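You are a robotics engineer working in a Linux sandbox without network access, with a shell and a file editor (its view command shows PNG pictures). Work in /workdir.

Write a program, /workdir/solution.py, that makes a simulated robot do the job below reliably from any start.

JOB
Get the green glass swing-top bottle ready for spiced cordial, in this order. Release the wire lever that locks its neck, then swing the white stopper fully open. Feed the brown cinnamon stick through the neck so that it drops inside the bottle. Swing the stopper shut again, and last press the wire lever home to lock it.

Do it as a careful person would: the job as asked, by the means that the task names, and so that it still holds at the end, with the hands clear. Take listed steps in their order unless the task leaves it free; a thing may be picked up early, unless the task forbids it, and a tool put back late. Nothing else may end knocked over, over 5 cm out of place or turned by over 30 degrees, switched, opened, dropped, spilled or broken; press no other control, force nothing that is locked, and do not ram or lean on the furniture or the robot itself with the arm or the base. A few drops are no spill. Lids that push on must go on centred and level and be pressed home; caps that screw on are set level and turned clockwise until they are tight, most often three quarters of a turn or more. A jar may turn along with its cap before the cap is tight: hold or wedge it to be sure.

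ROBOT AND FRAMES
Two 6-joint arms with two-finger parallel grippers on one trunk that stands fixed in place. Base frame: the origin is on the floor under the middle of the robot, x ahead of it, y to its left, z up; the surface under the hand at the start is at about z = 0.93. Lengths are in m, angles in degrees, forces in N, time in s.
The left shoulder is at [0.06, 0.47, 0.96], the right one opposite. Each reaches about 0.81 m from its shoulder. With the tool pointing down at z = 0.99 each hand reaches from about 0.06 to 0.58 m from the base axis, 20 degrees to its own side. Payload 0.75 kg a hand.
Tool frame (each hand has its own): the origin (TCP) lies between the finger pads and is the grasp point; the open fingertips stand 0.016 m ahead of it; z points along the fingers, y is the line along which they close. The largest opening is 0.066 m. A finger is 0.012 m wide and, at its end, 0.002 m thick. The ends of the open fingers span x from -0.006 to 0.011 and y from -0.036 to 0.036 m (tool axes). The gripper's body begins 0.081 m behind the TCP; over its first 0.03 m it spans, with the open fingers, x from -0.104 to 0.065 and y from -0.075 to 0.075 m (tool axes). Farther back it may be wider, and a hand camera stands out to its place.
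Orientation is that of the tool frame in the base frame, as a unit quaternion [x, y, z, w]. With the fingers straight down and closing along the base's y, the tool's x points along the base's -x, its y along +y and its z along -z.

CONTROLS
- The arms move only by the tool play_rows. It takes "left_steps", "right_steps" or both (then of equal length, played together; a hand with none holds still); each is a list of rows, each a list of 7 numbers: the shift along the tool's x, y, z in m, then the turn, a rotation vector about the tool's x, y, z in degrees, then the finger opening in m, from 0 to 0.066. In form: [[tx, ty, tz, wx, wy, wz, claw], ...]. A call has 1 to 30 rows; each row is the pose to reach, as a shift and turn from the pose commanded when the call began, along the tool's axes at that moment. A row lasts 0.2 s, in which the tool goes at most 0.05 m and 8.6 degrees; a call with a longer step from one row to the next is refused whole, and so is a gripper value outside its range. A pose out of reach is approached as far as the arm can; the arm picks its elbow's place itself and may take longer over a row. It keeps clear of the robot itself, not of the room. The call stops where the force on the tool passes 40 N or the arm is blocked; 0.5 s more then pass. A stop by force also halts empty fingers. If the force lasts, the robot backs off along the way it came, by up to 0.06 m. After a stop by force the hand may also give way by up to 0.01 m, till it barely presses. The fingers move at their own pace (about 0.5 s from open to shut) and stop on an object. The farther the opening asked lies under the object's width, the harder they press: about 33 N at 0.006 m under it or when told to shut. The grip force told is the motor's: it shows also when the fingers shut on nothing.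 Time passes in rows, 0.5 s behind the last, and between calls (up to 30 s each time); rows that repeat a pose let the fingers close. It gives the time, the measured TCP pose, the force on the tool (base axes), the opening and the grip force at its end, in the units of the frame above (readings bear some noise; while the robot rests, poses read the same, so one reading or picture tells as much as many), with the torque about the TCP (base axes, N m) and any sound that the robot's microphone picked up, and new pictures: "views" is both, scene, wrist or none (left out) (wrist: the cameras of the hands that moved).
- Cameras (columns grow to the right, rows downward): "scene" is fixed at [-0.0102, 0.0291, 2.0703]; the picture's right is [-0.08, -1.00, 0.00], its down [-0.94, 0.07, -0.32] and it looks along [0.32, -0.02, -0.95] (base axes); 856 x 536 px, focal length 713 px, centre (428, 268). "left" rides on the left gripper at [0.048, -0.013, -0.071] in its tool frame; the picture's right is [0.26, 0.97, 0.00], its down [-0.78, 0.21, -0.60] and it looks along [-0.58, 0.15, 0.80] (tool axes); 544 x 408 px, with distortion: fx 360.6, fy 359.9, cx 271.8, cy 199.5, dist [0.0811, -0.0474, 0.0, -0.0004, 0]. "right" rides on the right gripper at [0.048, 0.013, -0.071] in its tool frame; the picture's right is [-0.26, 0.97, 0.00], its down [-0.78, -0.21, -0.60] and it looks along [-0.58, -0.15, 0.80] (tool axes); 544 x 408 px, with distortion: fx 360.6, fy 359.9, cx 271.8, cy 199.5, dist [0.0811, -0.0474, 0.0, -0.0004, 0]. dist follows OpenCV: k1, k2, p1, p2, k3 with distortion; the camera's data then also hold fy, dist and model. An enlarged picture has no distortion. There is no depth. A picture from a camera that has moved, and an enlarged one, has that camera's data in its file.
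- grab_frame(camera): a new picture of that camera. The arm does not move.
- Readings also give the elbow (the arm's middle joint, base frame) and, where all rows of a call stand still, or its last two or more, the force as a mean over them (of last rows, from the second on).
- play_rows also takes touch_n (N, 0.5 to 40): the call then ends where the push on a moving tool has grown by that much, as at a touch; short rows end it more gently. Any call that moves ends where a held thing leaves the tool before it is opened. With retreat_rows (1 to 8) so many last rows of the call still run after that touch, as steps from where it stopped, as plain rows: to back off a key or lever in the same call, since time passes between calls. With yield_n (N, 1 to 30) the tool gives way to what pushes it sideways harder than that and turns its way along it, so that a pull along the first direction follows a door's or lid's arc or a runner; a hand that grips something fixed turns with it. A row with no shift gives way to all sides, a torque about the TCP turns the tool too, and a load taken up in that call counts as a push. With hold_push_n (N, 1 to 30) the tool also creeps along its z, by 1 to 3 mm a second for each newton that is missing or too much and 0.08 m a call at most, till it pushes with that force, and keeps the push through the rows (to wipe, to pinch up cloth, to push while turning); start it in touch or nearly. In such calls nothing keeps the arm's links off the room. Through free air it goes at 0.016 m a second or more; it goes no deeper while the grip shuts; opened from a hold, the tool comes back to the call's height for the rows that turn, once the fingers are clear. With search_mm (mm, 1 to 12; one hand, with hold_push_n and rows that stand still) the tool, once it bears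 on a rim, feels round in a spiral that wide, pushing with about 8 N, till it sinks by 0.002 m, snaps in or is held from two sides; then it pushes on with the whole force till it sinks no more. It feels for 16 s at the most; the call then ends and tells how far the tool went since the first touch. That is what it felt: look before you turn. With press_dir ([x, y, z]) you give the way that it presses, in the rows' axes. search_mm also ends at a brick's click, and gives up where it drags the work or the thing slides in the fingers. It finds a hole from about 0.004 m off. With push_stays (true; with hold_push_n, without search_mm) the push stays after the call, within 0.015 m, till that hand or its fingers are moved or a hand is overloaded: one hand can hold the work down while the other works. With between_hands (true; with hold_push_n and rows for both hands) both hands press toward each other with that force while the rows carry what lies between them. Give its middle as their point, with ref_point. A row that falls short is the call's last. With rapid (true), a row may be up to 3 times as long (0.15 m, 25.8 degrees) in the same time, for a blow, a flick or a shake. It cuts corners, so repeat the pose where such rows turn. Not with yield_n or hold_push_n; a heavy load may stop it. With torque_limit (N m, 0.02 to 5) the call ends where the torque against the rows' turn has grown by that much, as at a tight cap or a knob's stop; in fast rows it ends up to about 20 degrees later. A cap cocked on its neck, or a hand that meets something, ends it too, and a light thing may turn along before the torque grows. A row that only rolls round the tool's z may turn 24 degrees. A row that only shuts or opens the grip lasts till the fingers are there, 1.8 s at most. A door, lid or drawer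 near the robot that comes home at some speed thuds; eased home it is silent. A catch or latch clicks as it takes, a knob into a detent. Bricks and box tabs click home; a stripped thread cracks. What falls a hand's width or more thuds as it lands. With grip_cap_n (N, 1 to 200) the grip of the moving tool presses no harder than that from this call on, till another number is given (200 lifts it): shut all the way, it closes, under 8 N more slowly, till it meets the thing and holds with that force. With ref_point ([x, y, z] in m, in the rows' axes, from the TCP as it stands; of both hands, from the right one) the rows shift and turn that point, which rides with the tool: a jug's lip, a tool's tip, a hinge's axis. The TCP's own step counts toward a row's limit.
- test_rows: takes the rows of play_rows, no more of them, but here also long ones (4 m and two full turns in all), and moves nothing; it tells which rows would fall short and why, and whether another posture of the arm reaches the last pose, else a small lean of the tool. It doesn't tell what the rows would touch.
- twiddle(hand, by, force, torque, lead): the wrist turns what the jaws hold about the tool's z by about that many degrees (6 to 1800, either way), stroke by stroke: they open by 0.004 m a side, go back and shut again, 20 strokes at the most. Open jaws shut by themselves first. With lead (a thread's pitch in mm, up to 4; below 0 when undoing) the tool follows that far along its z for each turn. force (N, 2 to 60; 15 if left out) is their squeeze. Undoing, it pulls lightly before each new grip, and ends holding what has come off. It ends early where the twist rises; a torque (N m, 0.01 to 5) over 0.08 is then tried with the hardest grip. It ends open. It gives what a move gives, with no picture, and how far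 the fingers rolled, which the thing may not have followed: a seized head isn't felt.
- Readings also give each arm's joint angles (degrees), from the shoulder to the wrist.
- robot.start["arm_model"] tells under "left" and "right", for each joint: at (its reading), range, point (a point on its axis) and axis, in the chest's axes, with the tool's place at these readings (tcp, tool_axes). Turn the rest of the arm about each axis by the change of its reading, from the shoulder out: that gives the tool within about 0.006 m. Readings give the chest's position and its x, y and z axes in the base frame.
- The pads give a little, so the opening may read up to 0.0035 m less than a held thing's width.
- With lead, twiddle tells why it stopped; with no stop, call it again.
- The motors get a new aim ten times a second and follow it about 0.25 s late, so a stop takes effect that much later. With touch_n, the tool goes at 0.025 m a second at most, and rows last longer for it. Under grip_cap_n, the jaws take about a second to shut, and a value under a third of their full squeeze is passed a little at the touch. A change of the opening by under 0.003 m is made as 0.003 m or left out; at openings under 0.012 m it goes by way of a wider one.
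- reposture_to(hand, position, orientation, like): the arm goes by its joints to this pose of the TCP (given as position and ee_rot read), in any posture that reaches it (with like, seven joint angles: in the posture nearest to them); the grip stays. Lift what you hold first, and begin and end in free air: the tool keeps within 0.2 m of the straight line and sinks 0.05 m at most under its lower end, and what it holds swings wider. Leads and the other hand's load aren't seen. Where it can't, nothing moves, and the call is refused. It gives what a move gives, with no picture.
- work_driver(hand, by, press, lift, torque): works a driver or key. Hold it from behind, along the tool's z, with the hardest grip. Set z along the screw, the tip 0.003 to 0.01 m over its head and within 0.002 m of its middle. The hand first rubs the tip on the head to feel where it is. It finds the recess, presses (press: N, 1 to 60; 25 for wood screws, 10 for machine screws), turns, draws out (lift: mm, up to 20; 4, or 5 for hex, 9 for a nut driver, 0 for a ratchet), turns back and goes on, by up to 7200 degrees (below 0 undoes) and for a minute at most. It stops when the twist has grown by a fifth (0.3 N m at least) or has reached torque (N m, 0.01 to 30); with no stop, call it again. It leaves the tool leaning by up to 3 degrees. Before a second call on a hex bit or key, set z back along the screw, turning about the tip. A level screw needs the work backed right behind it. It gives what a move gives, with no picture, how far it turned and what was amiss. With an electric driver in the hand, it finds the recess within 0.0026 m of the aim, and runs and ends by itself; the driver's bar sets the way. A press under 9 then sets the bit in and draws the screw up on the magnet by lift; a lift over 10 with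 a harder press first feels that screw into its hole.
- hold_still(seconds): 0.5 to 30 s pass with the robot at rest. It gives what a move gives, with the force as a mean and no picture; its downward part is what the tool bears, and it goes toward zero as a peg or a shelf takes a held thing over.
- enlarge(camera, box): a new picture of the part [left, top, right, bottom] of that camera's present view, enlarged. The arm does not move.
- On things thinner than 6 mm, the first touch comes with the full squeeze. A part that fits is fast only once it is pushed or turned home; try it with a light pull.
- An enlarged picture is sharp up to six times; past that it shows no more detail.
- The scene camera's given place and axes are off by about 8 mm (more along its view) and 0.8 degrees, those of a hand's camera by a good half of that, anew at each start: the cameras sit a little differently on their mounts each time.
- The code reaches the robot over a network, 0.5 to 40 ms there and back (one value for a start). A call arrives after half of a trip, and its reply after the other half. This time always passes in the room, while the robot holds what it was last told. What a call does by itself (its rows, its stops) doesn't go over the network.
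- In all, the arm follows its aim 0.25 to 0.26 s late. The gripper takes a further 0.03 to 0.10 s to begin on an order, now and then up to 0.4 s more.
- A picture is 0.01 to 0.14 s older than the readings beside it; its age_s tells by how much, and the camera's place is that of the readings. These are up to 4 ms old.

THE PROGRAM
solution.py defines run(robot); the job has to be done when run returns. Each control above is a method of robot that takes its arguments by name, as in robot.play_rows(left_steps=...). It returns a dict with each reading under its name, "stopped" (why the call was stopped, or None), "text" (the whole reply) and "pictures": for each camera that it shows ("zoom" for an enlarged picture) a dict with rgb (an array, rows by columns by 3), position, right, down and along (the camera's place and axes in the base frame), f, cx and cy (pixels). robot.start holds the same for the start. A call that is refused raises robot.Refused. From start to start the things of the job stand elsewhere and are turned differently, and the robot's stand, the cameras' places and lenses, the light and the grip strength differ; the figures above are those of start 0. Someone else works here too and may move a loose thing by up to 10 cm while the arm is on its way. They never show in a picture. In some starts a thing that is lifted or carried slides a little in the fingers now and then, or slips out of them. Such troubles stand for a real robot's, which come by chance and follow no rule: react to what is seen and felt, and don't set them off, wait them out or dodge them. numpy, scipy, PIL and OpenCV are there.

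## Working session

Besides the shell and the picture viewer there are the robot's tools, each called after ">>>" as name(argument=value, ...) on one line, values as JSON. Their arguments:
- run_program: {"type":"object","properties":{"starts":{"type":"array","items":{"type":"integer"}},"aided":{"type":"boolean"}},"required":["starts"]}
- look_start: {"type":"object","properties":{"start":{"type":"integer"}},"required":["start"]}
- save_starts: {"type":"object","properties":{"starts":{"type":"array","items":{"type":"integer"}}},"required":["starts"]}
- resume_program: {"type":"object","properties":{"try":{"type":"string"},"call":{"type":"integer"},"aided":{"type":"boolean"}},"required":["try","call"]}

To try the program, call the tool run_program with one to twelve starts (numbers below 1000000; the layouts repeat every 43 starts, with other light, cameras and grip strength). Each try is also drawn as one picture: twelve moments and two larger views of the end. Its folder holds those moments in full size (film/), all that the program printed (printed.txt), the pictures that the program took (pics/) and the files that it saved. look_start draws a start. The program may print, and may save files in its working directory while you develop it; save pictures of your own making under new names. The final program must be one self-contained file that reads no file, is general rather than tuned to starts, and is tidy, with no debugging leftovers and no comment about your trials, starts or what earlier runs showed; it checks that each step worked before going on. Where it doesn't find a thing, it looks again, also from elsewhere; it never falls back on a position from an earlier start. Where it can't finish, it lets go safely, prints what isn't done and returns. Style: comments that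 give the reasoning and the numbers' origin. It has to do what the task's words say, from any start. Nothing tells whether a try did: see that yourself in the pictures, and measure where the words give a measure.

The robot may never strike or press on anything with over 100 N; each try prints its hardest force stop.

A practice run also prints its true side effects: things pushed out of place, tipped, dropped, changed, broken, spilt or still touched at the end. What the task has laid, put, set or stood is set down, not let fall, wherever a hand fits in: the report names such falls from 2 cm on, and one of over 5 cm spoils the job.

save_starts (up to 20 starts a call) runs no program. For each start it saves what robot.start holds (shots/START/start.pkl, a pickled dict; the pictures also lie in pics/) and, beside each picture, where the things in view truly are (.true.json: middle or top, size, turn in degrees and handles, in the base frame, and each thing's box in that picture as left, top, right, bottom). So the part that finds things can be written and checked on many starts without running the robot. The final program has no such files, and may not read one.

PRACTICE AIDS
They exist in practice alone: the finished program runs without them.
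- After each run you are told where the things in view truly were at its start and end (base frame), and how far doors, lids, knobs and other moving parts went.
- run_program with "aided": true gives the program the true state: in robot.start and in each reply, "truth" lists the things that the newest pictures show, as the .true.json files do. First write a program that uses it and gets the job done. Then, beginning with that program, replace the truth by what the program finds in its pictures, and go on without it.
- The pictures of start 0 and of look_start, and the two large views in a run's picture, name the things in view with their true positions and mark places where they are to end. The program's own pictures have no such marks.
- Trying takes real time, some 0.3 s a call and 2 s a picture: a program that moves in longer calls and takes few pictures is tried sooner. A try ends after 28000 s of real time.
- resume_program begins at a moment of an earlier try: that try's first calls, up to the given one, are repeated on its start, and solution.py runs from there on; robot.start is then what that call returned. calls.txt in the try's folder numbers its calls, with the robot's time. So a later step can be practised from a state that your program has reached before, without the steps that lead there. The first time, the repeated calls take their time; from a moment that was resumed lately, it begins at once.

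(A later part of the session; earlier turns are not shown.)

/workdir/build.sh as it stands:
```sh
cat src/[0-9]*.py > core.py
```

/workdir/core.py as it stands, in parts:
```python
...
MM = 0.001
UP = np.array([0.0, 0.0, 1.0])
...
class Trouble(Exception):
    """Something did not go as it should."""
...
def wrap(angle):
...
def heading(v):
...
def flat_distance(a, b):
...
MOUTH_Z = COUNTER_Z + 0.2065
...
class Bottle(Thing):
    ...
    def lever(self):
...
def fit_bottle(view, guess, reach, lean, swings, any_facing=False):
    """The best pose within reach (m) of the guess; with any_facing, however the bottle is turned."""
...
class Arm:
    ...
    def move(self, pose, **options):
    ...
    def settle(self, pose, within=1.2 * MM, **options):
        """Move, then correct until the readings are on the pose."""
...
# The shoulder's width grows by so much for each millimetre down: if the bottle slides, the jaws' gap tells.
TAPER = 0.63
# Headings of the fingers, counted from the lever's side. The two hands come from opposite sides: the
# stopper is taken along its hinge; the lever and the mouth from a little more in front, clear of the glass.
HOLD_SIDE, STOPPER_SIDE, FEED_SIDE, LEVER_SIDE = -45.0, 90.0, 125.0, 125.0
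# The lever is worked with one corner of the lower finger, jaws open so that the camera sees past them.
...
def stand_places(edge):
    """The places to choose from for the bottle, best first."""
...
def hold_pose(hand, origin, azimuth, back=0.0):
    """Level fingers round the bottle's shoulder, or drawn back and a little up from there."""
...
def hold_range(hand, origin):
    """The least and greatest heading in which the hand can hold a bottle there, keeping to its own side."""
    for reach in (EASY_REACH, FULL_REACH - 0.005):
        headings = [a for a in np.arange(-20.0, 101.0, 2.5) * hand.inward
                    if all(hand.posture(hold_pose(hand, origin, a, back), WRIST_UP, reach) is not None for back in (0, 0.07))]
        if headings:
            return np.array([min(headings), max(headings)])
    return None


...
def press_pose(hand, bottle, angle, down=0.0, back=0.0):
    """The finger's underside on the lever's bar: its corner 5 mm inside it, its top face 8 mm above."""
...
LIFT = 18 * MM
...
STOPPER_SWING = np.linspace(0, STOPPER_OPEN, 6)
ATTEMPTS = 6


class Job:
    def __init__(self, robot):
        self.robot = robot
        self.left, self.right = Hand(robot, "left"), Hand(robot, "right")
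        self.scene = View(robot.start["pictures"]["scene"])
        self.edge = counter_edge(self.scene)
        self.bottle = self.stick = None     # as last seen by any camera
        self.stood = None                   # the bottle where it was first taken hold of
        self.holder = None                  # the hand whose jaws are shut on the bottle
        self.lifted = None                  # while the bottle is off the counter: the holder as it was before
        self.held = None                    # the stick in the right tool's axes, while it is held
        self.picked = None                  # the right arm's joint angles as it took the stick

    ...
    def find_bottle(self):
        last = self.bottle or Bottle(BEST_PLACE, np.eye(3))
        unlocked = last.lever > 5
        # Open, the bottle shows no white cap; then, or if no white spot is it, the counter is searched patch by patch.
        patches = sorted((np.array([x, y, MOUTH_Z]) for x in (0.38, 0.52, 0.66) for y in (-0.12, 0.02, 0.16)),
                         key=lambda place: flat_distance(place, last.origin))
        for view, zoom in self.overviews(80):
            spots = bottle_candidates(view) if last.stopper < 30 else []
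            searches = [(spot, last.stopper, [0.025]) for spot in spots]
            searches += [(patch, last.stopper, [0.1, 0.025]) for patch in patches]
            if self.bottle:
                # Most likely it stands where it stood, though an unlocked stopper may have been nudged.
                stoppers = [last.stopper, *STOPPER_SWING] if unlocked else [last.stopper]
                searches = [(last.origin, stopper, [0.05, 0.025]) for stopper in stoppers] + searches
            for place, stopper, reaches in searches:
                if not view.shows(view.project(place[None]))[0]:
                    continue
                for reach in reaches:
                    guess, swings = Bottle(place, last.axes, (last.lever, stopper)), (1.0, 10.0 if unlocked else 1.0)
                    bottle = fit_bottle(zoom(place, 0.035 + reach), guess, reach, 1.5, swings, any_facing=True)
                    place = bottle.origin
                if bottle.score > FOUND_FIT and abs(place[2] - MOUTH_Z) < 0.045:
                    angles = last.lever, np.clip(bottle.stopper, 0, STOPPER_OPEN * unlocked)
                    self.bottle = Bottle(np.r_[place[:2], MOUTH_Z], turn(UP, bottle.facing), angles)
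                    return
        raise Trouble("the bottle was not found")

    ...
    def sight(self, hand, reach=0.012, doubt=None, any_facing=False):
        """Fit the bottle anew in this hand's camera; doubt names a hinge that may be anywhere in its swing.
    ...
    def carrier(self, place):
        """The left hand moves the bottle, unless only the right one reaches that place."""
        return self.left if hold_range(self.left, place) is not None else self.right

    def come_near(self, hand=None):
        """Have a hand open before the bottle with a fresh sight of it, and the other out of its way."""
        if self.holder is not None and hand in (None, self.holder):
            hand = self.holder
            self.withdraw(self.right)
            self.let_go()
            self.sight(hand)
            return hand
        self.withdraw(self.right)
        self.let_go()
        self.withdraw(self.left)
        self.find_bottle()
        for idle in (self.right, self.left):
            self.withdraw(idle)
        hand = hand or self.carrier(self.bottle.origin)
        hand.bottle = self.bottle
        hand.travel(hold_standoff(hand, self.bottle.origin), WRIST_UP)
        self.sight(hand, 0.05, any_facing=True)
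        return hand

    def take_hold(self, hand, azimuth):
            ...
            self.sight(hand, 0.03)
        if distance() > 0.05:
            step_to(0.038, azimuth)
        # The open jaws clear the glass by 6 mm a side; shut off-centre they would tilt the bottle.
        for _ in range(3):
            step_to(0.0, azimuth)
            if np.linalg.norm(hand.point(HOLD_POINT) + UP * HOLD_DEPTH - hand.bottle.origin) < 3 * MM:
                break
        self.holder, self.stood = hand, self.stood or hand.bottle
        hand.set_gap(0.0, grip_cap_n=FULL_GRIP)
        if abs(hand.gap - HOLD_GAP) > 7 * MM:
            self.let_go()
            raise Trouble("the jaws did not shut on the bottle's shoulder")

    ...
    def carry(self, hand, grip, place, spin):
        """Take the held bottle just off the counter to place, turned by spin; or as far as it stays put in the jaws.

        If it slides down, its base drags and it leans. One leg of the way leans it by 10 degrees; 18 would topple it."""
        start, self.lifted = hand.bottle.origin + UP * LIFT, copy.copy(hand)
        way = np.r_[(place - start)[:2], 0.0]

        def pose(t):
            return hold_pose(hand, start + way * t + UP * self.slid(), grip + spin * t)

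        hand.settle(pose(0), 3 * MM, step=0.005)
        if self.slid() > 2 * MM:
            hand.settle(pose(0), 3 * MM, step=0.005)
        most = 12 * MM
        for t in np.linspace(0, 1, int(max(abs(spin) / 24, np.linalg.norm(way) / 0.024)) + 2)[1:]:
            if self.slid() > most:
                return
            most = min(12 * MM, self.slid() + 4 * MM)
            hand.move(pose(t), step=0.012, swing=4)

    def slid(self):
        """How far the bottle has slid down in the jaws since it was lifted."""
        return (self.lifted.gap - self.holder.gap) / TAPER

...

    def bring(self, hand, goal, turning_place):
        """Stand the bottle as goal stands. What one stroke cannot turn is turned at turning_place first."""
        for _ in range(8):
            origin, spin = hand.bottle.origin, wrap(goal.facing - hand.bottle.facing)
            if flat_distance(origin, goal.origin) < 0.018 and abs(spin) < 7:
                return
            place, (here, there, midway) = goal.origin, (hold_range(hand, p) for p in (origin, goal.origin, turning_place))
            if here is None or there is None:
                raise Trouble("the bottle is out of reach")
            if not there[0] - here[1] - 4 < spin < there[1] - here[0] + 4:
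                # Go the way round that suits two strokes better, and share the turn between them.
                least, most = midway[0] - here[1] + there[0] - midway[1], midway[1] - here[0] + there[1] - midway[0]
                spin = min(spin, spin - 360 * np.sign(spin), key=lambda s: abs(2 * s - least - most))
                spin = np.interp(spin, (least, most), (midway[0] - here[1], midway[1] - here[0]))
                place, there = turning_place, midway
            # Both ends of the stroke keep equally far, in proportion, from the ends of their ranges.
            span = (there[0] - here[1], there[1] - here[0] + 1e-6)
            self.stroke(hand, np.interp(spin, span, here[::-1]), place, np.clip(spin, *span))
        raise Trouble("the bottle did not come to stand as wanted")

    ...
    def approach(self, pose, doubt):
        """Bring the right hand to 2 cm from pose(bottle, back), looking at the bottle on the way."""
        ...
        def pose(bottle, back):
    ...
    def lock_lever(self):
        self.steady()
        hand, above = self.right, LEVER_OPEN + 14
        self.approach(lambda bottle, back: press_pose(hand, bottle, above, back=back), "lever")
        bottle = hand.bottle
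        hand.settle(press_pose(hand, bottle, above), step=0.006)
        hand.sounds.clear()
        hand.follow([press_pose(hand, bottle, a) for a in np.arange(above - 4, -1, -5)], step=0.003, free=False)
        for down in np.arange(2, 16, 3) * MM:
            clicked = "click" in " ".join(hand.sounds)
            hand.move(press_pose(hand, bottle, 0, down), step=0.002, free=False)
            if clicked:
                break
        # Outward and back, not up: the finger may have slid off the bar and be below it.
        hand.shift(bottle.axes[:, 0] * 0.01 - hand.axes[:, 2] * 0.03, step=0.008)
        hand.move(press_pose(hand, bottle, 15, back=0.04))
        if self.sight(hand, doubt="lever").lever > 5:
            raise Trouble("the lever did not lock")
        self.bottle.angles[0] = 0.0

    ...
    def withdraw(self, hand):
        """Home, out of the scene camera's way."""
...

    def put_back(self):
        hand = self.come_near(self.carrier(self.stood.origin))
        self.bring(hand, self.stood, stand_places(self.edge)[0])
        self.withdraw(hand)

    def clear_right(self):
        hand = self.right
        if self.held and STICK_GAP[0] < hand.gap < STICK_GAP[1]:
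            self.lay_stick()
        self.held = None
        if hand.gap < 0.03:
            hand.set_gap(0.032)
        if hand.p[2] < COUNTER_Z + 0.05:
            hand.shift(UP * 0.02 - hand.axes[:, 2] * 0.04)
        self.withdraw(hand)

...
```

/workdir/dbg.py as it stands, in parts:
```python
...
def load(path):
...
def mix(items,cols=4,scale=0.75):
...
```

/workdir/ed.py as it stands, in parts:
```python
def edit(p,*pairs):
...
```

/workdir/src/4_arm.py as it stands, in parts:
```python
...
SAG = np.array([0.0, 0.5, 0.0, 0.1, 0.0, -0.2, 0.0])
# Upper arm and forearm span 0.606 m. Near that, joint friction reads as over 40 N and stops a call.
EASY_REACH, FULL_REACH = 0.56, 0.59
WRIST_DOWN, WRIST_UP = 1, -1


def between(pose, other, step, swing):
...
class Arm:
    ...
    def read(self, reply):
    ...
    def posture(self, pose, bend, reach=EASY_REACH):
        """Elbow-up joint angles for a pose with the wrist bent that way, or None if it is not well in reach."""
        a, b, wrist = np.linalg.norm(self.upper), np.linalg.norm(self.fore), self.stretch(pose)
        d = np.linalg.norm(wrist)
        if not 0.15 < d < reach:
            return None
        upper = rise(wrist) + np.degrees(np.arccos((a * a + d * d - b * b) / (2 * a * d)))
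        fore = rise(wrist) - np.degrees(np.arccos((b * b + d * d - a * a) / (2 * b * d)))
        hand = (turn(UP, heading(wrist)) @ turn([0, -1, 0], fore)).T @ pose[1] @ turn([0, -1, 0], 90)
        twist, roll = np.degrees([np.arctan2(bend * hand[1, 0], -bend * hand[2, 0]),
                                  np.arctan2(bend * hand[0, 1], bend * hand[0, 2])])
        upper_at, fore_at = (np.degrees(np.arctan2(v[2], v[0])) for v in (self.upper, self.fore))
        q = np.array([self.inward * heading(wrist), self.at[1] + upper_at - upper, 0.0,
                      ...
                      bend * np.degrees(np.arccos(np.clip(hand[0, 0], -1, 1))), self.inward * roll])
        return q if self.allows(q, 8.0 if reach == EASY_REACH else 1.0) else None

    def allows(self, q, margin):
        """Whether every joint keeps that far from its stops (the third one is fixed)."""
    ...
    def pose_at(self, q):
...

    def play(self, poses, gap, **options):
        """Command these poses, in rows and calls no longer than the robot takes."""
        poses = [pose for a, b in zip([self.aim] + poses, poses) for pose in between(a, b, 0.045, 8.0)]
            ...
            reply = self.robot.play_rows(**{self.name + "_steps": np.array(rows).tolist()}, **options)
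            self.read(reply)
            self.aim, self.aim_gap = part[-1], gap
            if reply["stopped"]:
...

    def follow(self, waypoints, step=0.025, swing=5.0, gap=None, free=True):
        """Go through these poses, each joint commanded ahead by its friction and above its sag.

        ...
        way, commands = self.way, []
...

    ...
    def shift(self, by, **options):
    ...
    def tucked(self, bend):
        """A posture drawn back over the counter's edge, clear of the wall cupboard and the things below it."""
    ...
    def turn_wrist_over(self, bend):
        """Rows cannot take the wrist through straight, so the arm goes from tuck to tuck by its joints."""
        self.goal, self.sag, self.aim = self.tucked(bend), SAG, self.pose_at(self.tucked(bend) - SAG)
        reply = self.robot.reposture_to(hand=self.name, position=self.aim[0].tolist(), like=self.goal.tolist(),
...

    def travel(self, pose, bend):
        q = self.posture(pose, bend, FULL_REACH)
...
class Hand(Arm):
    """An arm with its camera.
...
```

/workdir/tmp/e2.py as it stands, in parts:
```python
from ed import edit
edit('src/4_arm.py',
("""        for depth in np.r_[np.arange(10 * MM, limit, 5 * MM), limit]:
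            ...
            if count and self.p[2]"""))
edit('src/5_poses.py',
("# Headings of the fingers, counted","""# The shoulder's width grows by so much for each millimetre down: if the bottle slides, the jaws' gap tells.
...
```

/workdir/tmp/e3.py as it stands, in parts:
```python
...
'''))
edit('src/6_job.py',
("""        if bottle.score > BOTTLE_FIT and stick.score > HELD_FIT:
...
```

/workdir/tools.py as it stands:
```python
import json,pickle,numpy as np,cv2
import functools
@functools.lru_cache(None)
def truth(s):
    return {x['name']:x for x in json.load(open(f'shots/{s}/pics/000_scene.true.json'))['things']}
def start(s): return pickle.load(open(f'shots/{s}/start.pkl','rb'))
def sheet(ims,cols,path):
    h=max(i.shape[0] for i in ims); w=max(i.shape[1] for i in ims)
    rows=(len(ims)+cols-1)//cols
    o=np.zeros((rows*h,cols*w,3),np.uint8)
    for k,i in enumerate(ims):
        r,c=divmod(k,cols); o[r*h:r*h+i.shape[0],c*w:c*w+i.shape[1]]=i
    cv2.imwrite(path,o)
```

```bash
cd /workdir && sed -n '140,153p' runs/025_start32/calls.txt; awk -F'[# ]' '($2>=136 && $2<=152)' runs/025_start32/moves.txt | cut -c1-200 | sed 's/  */ /g'; grep -n -A6 "swing_stopper 0" runs/025_start32/log.txt | cut -c1-150 | head -30; python -c "
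from dbg import *
mix([('025_start37',[50,51,52,53])],4,0.7)"
```

```text
140 206.6 s play_rows
141 206.7 s grab_frame
142 208.2 s enlarge
143 208.5 s enlarge
144 208.9 s enlarge
145 209.1 s enlarge
146 211.6 s play_rows
147 213.1 s play_rows
148 213.9 s play_rows
149 214.8 s play_rows
150 218.8 s reposture_to
151 225.3 s play_rows
152 226.7 s play_rows
153 227.6 s play_rows
#136 r p=[0.3669 0.0231 1.1723] e=[ 0.4 2.3 -1.4] gap=0.0167 q=[ 47. 13. 0. 96. 126. 44. -124.] sag=[ 0. 1.6 -0. 0.1 -0.4 -0.2 -0. ] {'step': 0.01}
#137 r p=[ 0.3576 -0.0339 1.1779] e=[-1.5 -0.2 1.7] gap=0.0167 q=[ 42. 4. 0. 107. 124. 49. -122.] sag=[ 0.2 1.3 -0. 0.2 -0.4 -0.5 0.1] {'step': 0.012}
#139 r p=[ 0.2927 -0.3857 1.0531] e=[-2.5 -1.1 2.8] gap=0.0657 q=[ 20. -21. -0. 113. 0. 88. -1.] sag=[-0. 0.9 -0. 0.2 -0.3 -0.1 -0.3] {'step': 0.04, 'swing': 8.0}
#140 r p=[ 0.2997 -0.4693 1.1576] e=[-0.5 0.7 -0.5] gap=0.0657 q=[ 0. -19. 0. 91. 0. 109. 0.] sag=[ 0.1 0.8 -0. 0.3 -0.2 -0.1 -0.1] {'step': 0.04, 'swing': 8.0}
#146 r p=[ 0.2949 -0.3855 1.0512] e=[-0.3 -0.9 0.9] gap=0.0657 q=[ 20. -21. -0. 113. 0. 88. 0.] sag=[-0. 0.6 -0. 0.4 -0.2 -0.2 0. ] {'step': 0.04, 'swing': 8.0}
#147 r p=[ 0.2246 -0.4126 1.1204] e=[-70.6 -28. 70.1] gap=0.0657 q=[ 25. -16. -0. 101. -6. 125. 14.] sag=[ 0.8 1.3 0. -0.7 -0.8 0.6 0.8] {'step': 0.04, 'swing': 8.0}
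#148 r p=[ 0.2245 -0.4129 1.1207] e=[-75.7 57.1 -37.4] gap=0.0657 q=[ 25. -16. -0. 101. -6. 125. 14.] sag=[ 1.6 2.1 -0. 0.1 -1.6 1.4 1.6] {'step': 0.04, 'swing': 8.0}
#149 r p=[ 0.2235 -0.4108 1.1203] e=[-71.7 -26.2 70. ] gap=0.0657 q=[ 25. -16. -0. 101. -6. 125. 14.] sag=[ 2.4 2.9 -0. -0.7 -2.4 2.2 2.4] {'step': 0.04, 'swing': 8.0}
#152 r p=[ 0.3015 -0.0156 1.1449] e=[ 0.2 0.7 -5.1] gap=0.0657 q=[ 67. -1. 0. 119. 20. -38. -143.] sag=[-0. 0.6 -0. 0.2 0.2 0.4 -0.3] {'step': 0.04, 'swing': 8.0}
61:#145 swing_stopper 0.0
62-#146 clear_right
63-#148 shut_stopper
64:#148 swing_stopper 0.0
65-#154 v38 d [  0  -5 -15] [ 375   70 1132] tilt [ 5.5 -2.2] psi -45 L60 S129 =0.57 |  L59 S130 [ 360   85 1033] y-41 t0
66-#156 v39 d [-1  2 -2] [ 376   71 1134] tilt [0.5 0.8] psi -44 L60 S128 =0.57 |  L59 S130 [ 360   85 1033] y-41 t0
67-#160 v40 d [ 0  3 -1] [ 376   74 1134] tilt [-0.2 -0.7] psi -44 L60 S129 =0.52 |  L59 S130 [ 361   86 1033] y-41 t1
68-#165 heard  thud
69-#169 v41 d [-4  0 -2] [ 372   74 1132] tilt [ 0.2 -1.4] psi -44 L58 S-0 =0.57 |  L58 S-0 [ 361   86 1033] y-41 t1
70-#169 lock_lever
```

View /workdir/tmp/a.png

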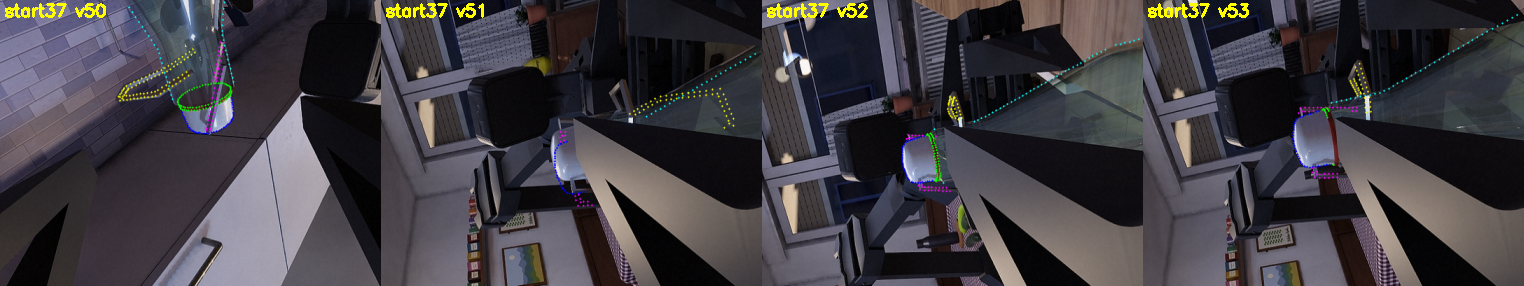

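```bash
cd /workdir && cat > t21.py <<'E'
from dbg import *
from multiprocessing import Pool
def one(f):
    view,guess,extra,t,n=pickle.load(open(f,'rb'))
    out=[]
    for a in (0,20,40,60):
        b=fit_bottle(view,Bottle(n.origin,n.axes,(a,n.stopper)),0.012,2.0,(8.0,1.0));out.append((b.score,b.lever))
    k=np.argmax([o[0] for o in out])
    return f"{f[5:]} size{view.size[0]} rel {wrap(heading(view.position-n.origin)-n.facing):4.0f} true L{t['apple bottle wire lever']['now'] if 'apple bottle wire lever' in t else -99:.0f} best L{out[k][1]:.0f} "+' '.join('%.2f@%.0f'%o for o in out)
fs=[]
for d in sorted(glob.glob('runs/02[45]_start*')):
    L=sorted(glob.glob(d+'/look*.pkl'),key=lambda x:int(x.split('look')[1][:-4]));fs+=[L[-1]]
    fs+=[L[1]]
with Pool(2) as p:
    for s in p.imap(one,fs): print(s,flush=True)
E
time python t21.py 2>&1 | sort -k2,2 -s
```

```text
"""
                    ~~~~^^^^^^^^^^^^^^^
    b=fit_bottle(view,Bottle(n.origin,n.axes,(a,n.stopper)),0.012,2.0,(8.0,1.0));out.append((b.score,b.lever))
                                                ^^^^^^^^^
"""


             ~~~~~~^^^^^^^^
multiprocessing.pool.RemoteTraceback: 
  File "/workdir/t21.py", line 7, in one
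  File "/workdir/t21.py", line 15, in <module>
AttributeError: 'Stick' object has no attribute 'stopper'
AttributeError: 'Stick' object has no attribute 'stopper'
Traceback (most recent call last):
Traceback (most recent call last):
The above exception was the direct cause of the following exception:
    for s in p.imap(one,fs): print(s,flush=True)
024_start1/look58.pkl size544 rel -156 true L-0 best L-4 0.44@-4 0.44@-3 0.37@31 0.35@59
024_start16/look56.pkl size544 rel  -54 true L-0 best L-1 0.48@-1 0.47@-1 0.34@39 0.35@73
024_start18/look53.pkl size544 rel  151 true L-0 best L-2 0.43@-2 0.43@-1 0.41@28 0.40@58
024_start19/look53.pkl size544 rel   78 true L-0 best L-2 0.53@-2 0.53@-2 0.40@41 0.42@68
024_start22/look59.pkl size544 rel  -99 true L-0 best L2 0.42@0 0.42@2 0.29@37 0.27@64
024_start26/look72.pkl size544 rel   72 true L-0 best L-1 0.46@-1 0.46@-1 0.35@38 0.34@62
024_start31/look60.pkl size544 rel -137 true L-0 best L3 0.44@1 0.44@3 0.44@3 0.35@49
024_start32/look417.pkl size544 rel -173 true L-0 best L22 0.20@8 0.21@22 0.19@46 0.19@51
024_start37/look76.pkl size544 rel   40 true L-0 best L1 0.48@1 0.39@30 0.38@34 0.39@77
024_start38/look57.pkl size544 rel  -56 true L-0 best L-1 0.51@-1 0.51@-1 0.37@47 0.36@58
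024_start4/look47.pkl size544 rel  120 true L-0 best L1 0.43@1 0.43@2 0.41@9 0.36@58
024_start42/look54.pkl size544 rel -121 true L-0 best L1 0.44@1 0.44@1 0.43@1 0.31@61
025_start11/look55.pkl size544 rel   80 true L-0 best L-1 0.51@-1 0.51@-1 0.38@45 0.37@57
025_start2/look59.pkl size544 rel   30 true L-0 best L1 0.47@1 0.37@28 0.37@46 0.37@69
024_start1/look02.pkl size856 rel    7 true L-0 best L0 0.66@-0 0.66@0 0.62@73 0.62@73
024_start16/look02.pkl size856 rel  -60 true L-0 best L0 0.62@0 0.62@1 0.61@2 0.56@73
024_start18/look02.pkl size856 rel  126 true L-0 best L0 0.58@0 0.58@1 0.48@28 0.47@54
024_start19/look02.pkl size856 rel  -61 true L-0 best L1 0.63@1 0.63@1 0.52@46 0.52@52
024_start22/look02.pkl size856 rel  -19 true L-0 best L0 0.64@0 0.64@1 0.61@44 0.61@45
024_start26/look02.pkl size856 rel  103 true L-0 best L0 0.57@0 0.57@1 0.46@38 0.44@51
024_start31/look02.pkl size856 rel  -61 true L-0 best L0 0.59@0 0.59@0 0.59@1 0.47@32
024_start32/look02.pkl size856 rel  114 true L-0 best L-2 0.56@-2 0.56@1 0.49@21 0.42@62
024_start37/look02.pkl size856 rel   75 true L-0 best L1 0.59@1 0.59@1 0.59@1 0.44@73
024_start38/look02.pkl size856 rel  109 true L-0 best L-0 0.64@-0 0.64@-0 0.49@38 0.51@62
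024_start4/look02.pkl size856 rel  108 true L-0 best L-2 0.56@-2 0.56@1 0.48@19 0.43@64
024_start42/look02.pkl size856 rel  -15 true L-0 best L-1 0.66@-2 0.66@-1 0.59@63 0.60@67
025_start11/look02.pkl size856 rel  118 true L-0 best L-0 0.56@-0 0.56@0 0.44@43 0.44@51
    raise value
real	0m12.238s
user	0m23.041s
sys	0m0.765s
```

```bash
cd /workdir && cat > tmp/e30.py <<'E'
from ed import edit
edit('src/4_arm.py',
('''EASY_REACH, FULL_REACH = 0.56, 0.59
''','''EASY_REACH, FULL_REACH = 0.56, 0.59
# With the bottle's weight on the arm, that happens from 0.545 m on.
LADEN_REACH = 0.53
'''),
('8.0 if reach == EASY_REACH else 1.0','8.0 if reach <= EASY_REACH else 1.0'),
('''    def play(self, poses, gap, **options):
''','''    def reached(self, aim, reply):
        """Take in the reply to a move toward aim. On a stop, the robot drops its command to where the arm is."""
        self.read(reply)
        self.aim = aim
        if reply["stopped"]:
            self.aim, self.goal, self.sag, self.way = (self.p, self.R), self.q, SAG, np.zeros(7)
            raise Trouble(f"the {self.name} arm was stopped: {reply['stopped']}")

    def play(self, poses, gap, **options):
'''),
(('''            self.read(reply)
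            self.aim, self.aim_gap = part[-1], gap''','''    def follow('''),'''            self.aim_gap = gap
            self.reached(part[-1], reply)

'''),
(('''        self.goal, self.sag, self.aim = self.tucked(bend), SAG''','''    def travel('''),'''        q = self.tucked(bend)
        p, R = self.pose_at(q - SAG)
        for _ in range(3):
            try:
                reply = self.robot.reposture_to(hand=self.name, position=p.tolist(), like=q.tolist(),
                                                orientation=Rotation.from_matrix(R).as_quat().tolist())
            except self.robot.Refused:
                # It may find no way from one posture and yet find one from the next.
                self.shift(UP * 0.02)
                continue
            self.goal, self.sag = q, SAG
            self.reached((p, R), reply)
            break
        if self.q[5] * bend < 0:
            raise Trouble(f"the {self.name} wrist did not turn over")

'''))
E
cat ed.py; cat > t22.py <<'E'
from dbg import *
class Rb: start=start(0)
L,R=Hand(Rb,'left'),Hand(Rb,'right')
for h in (L,R):
  for o in ([.40,.02],[.46,.04],[.50,.02],[.44,.08],[.54,-.05],[.587,-.058],[.62,.15],[.34,.08]):
    o=np.r_[o,MOUTH_Z];s=h.name+str(o[:2])
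    for r0,r1 in ((0.56,0.56),(0.53,0.56),(0.53,0.53)):
        H=[a for a in np.arange(-20.0, 101.0, 2.5) * h.inward if all((q:=h.posture(hold_pose(h,o,a,b),WRIST_UP,r)) is not None and h.allows(q,8) for b,r in ((0,r0),(0.07,r1)))]
        s+=f' | {min(H):.0f}..{max(H):.0f}' if H else ' | none'
    print(s)
E
python t22.py
```

```text
def edit(p,*pairs):
    s=open(p).read()
    for a,b in pairs:
        if isinstance(a,tuple):
            i=s.index(a[0]);j=s.index(a[1],i);s=s[:i]+b+s[j:]
        else:
            assert a in s,a
            s=s.replace(a,b)
    open(p,'w').write(s)
left[0.4  0.02] | -100..15 | -100..12 | -100..10
left[0.46 0.04] | -100..20 | -100..12 | -100..12
left[0.5  0.02] | -100..10 | -92..2 | -92..2
left[0.44 0.08] | -100..20 | -100..20 | -100..20
left[ 0.54 -0.05] | -80..-15 | -65..-30 | -65..-30
left[ 0.587 -0.058] | -55..-35 | none | none
left[0.62 0.15] | -82..20 | -72..12 | -72..12
left[0.34 0.08] | -100..8 | -100..8 | -100..8
right[0.4  0.02] | -10..100 | -2..100 | -2..100
right[0.46 0.04] | 0..100 | 10..92 | 10..92
right[0.5  0.02] | 0..98 | 10..88 | 10..88
right[0.44 0.08] | 10..100 | 20..90 | 20..90
right[ 0.54 -0.05] | -12..95 | -2..85 | -2..85
right[ 0.587 -0.058] | -8..82 | 2..72 | 2..72
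right[0.62 0.15] | none | none | none
right[0.34 0.08] | 2..100 | 12..100 | 12..100
```

```bash
cd /workdir && cat >> tmp/e30.py <<'E'
edit('src/5_poses.py',
('''    """The least and greatest heading in which the hand can hold a bottle there, keeping to its own side."""
    for reach in (EASY_REACH, FULL_REACH - 0.005):
''','''    """The least and greatest heading in which the hand can lift a bottle there, keeping to its own side."""
    for reach in np.arange(LADEN_REACH, FULL_REACH, 0.0125):
'''),
('''TAPER = 0.63
''','''TAPER = 0.63
# Where it is narrower than this, a finger may be under the lever.
LEAST_HOLD_GAP = 44 * MM
'''))
edit('src/6_job.py',
('''        self.stood = None                   # the bottle where it was first taken hold of
''','''        self.stood = None                   # the hand that first took hold of the bottle, and where it saw it
'''),
(('''        """The left hand moves the bottle, unless only''','''    def come_near'''),'''        """The left hand moves the bottle, unless it is nearer to the right one and a strain (0.68 m) for the left."""
        left, right = (flat_distance(place, hand.shoulder) for hand in (self.left, self.right))
        return self.right if left > max(right, 0.68) else self.left

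'''),
('self.stood or hand.bottle','self.stood or (hand, hand.bottle)'),
(('''        hand.settle(pose(0), 3 * MM, step=0.005)
        if self.slid()''','''    def slid('''),'''        def too_low():
            return pose(0)[0][2] - hand.p[2]

        # The shoulder joint sticks until the command leads it by some 2 degrees, which takes a few goes.
        for _ in range(6):
            if too_low() > 4 * MM and hand.gap > LEAST_HOLD_GAP:
                hand.move(pose(0), step=0.005)
        for t in np.linspace(0, 1, int(max(abs(spin) / 24, np.linalg.norm(way) / 0.024)) + 2)[1:]:
            if too_low() > LIFT / 2 or hand.gap < LEAST_HOLD_GAP:
                break
            hand.move(pose(t), step=0.012, swing=4)

'''),
('''    def bring(self, hand, goal, turning_place):
        """Stand the bottle as goal stands. What one stroke cannot turn is turned at turning_place first."""
        for _ in range(8):
''','''    def bring(self, hand, goal, turning_place, within=(0.018, 7)):
        """Stand the bottle as goal stands, within that distance and angle.

        What one stroke cannot turn is turned at turning_place first."""
        for _ in range(10):
'''),
('< 0.018 and abs(spin) < 7:','< within[0] and abs(spin) < within[1]:'),
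('''        self.approach(lambda bottle, back: press_pose(hand, bottle, above, back=back), "lever")
''','''        # It comes from a little below, or the lower finger would hide the cap from the camera.
        self.approach(lambda bottle, back: press_pose(hand, bottle, above, 0.4 * max(back - 0.022, 0), back), "lever")
'''),
(('''    def put_back(self):''','''    def clear_right'''),'''    def put_back(self):
        """Stand the bottle as it stood, with the hand that took it: the other's readings are off differently."""
        hand, stood = self.stood
        if self.bottle.lever > LEVER_AJAR:
            self.lock_lever()
        self.come_near(hand)
        # Half of the 5 cm and 30 degrees allowed; each stroke more would be another chance to slip.
        self.bring(hand, stood, stand_places(self.edge)[0], within=(0.025, 15))
        if self.sight(hand, doubt="lever").lever > LEVER_AJAR:
            raise Trouble("the lever has come open again")
        self.withdraw(hand)

'''),
('''ATTEMPTS = 6
''','''# The lever's angle is seen to about 4 degrees.
LEVER_AJAR = 7.0
ATTEMPTS = 6
'''),
('''.lever > 5:
            raise Trouble("the lever did not lock")''','''.lever > LEVER_AJAR:
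            raise Trouble("the lever did not lock")'''),
('unlocked = last.lever > 5','unlocked = last.lever > LEVER_AJAR'))
E
PYTHONPATH=. python tmp/e30.py && sh build.sh && python -c "import dbg" && sed -n '/def reached/,/def follow/p' core.py && grep -n "lever > \|lever < " core.py
```

```text
    def reached(self, aim, reply):
        """Take in the reply to a move toward aim. On a stop, the robot drops its command to where the arm is."""
        self.read(reply)
        self.aim = aim
        if reply["stopped"]:
            self.aim, self.goal, self.sag, self.way = (self.p, self.R), self.q, SAG, np.zeros(7)
            raise Trouble(f"the {self.name} arm was stopped: {reply['stopped']}")

    def play(self, poses, gap, **options):
        """Command these poses, in rows and calls no longer than the robot takes."""
        poses = [pose for a, b in zip([self.aim] + poses, poses) for pose in between(a, b, 0.045, 8.0)]
        for first in range(0, len(poses), 30):
            (p0, R0), part = self.aim, poses[first:first + 30]
            rows = [[*R0.T @ (p - p0), *Rotation.from_matrix(R0.T @ R).as_rotvec(degrees=True), gap] for p, R in part]
            reply = self.robot.play_rows(**{self.name + "_steps": np.array(rows).tolist()}, **options)
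            self.aim_gap = gap
            self.reached(part[-1], reply)

    def follow(self, waypoints, step=0.025, swing=5.0, gap=None, free=True):
1166:        unlocked = last.lever > LEVER_AJAR
1451:        if self.sight(hand, doubt="lever").lever < LEVER_OPEN - 5:
1508:        if self.sight(hand, doubt="lever").lever > LEVER_AJAR:
1666:        if self.bottle.lever > LEVER_AJAR:
1671:        if self.sight(hand, doubt="lever").lever > LEVER_AJAR:
```

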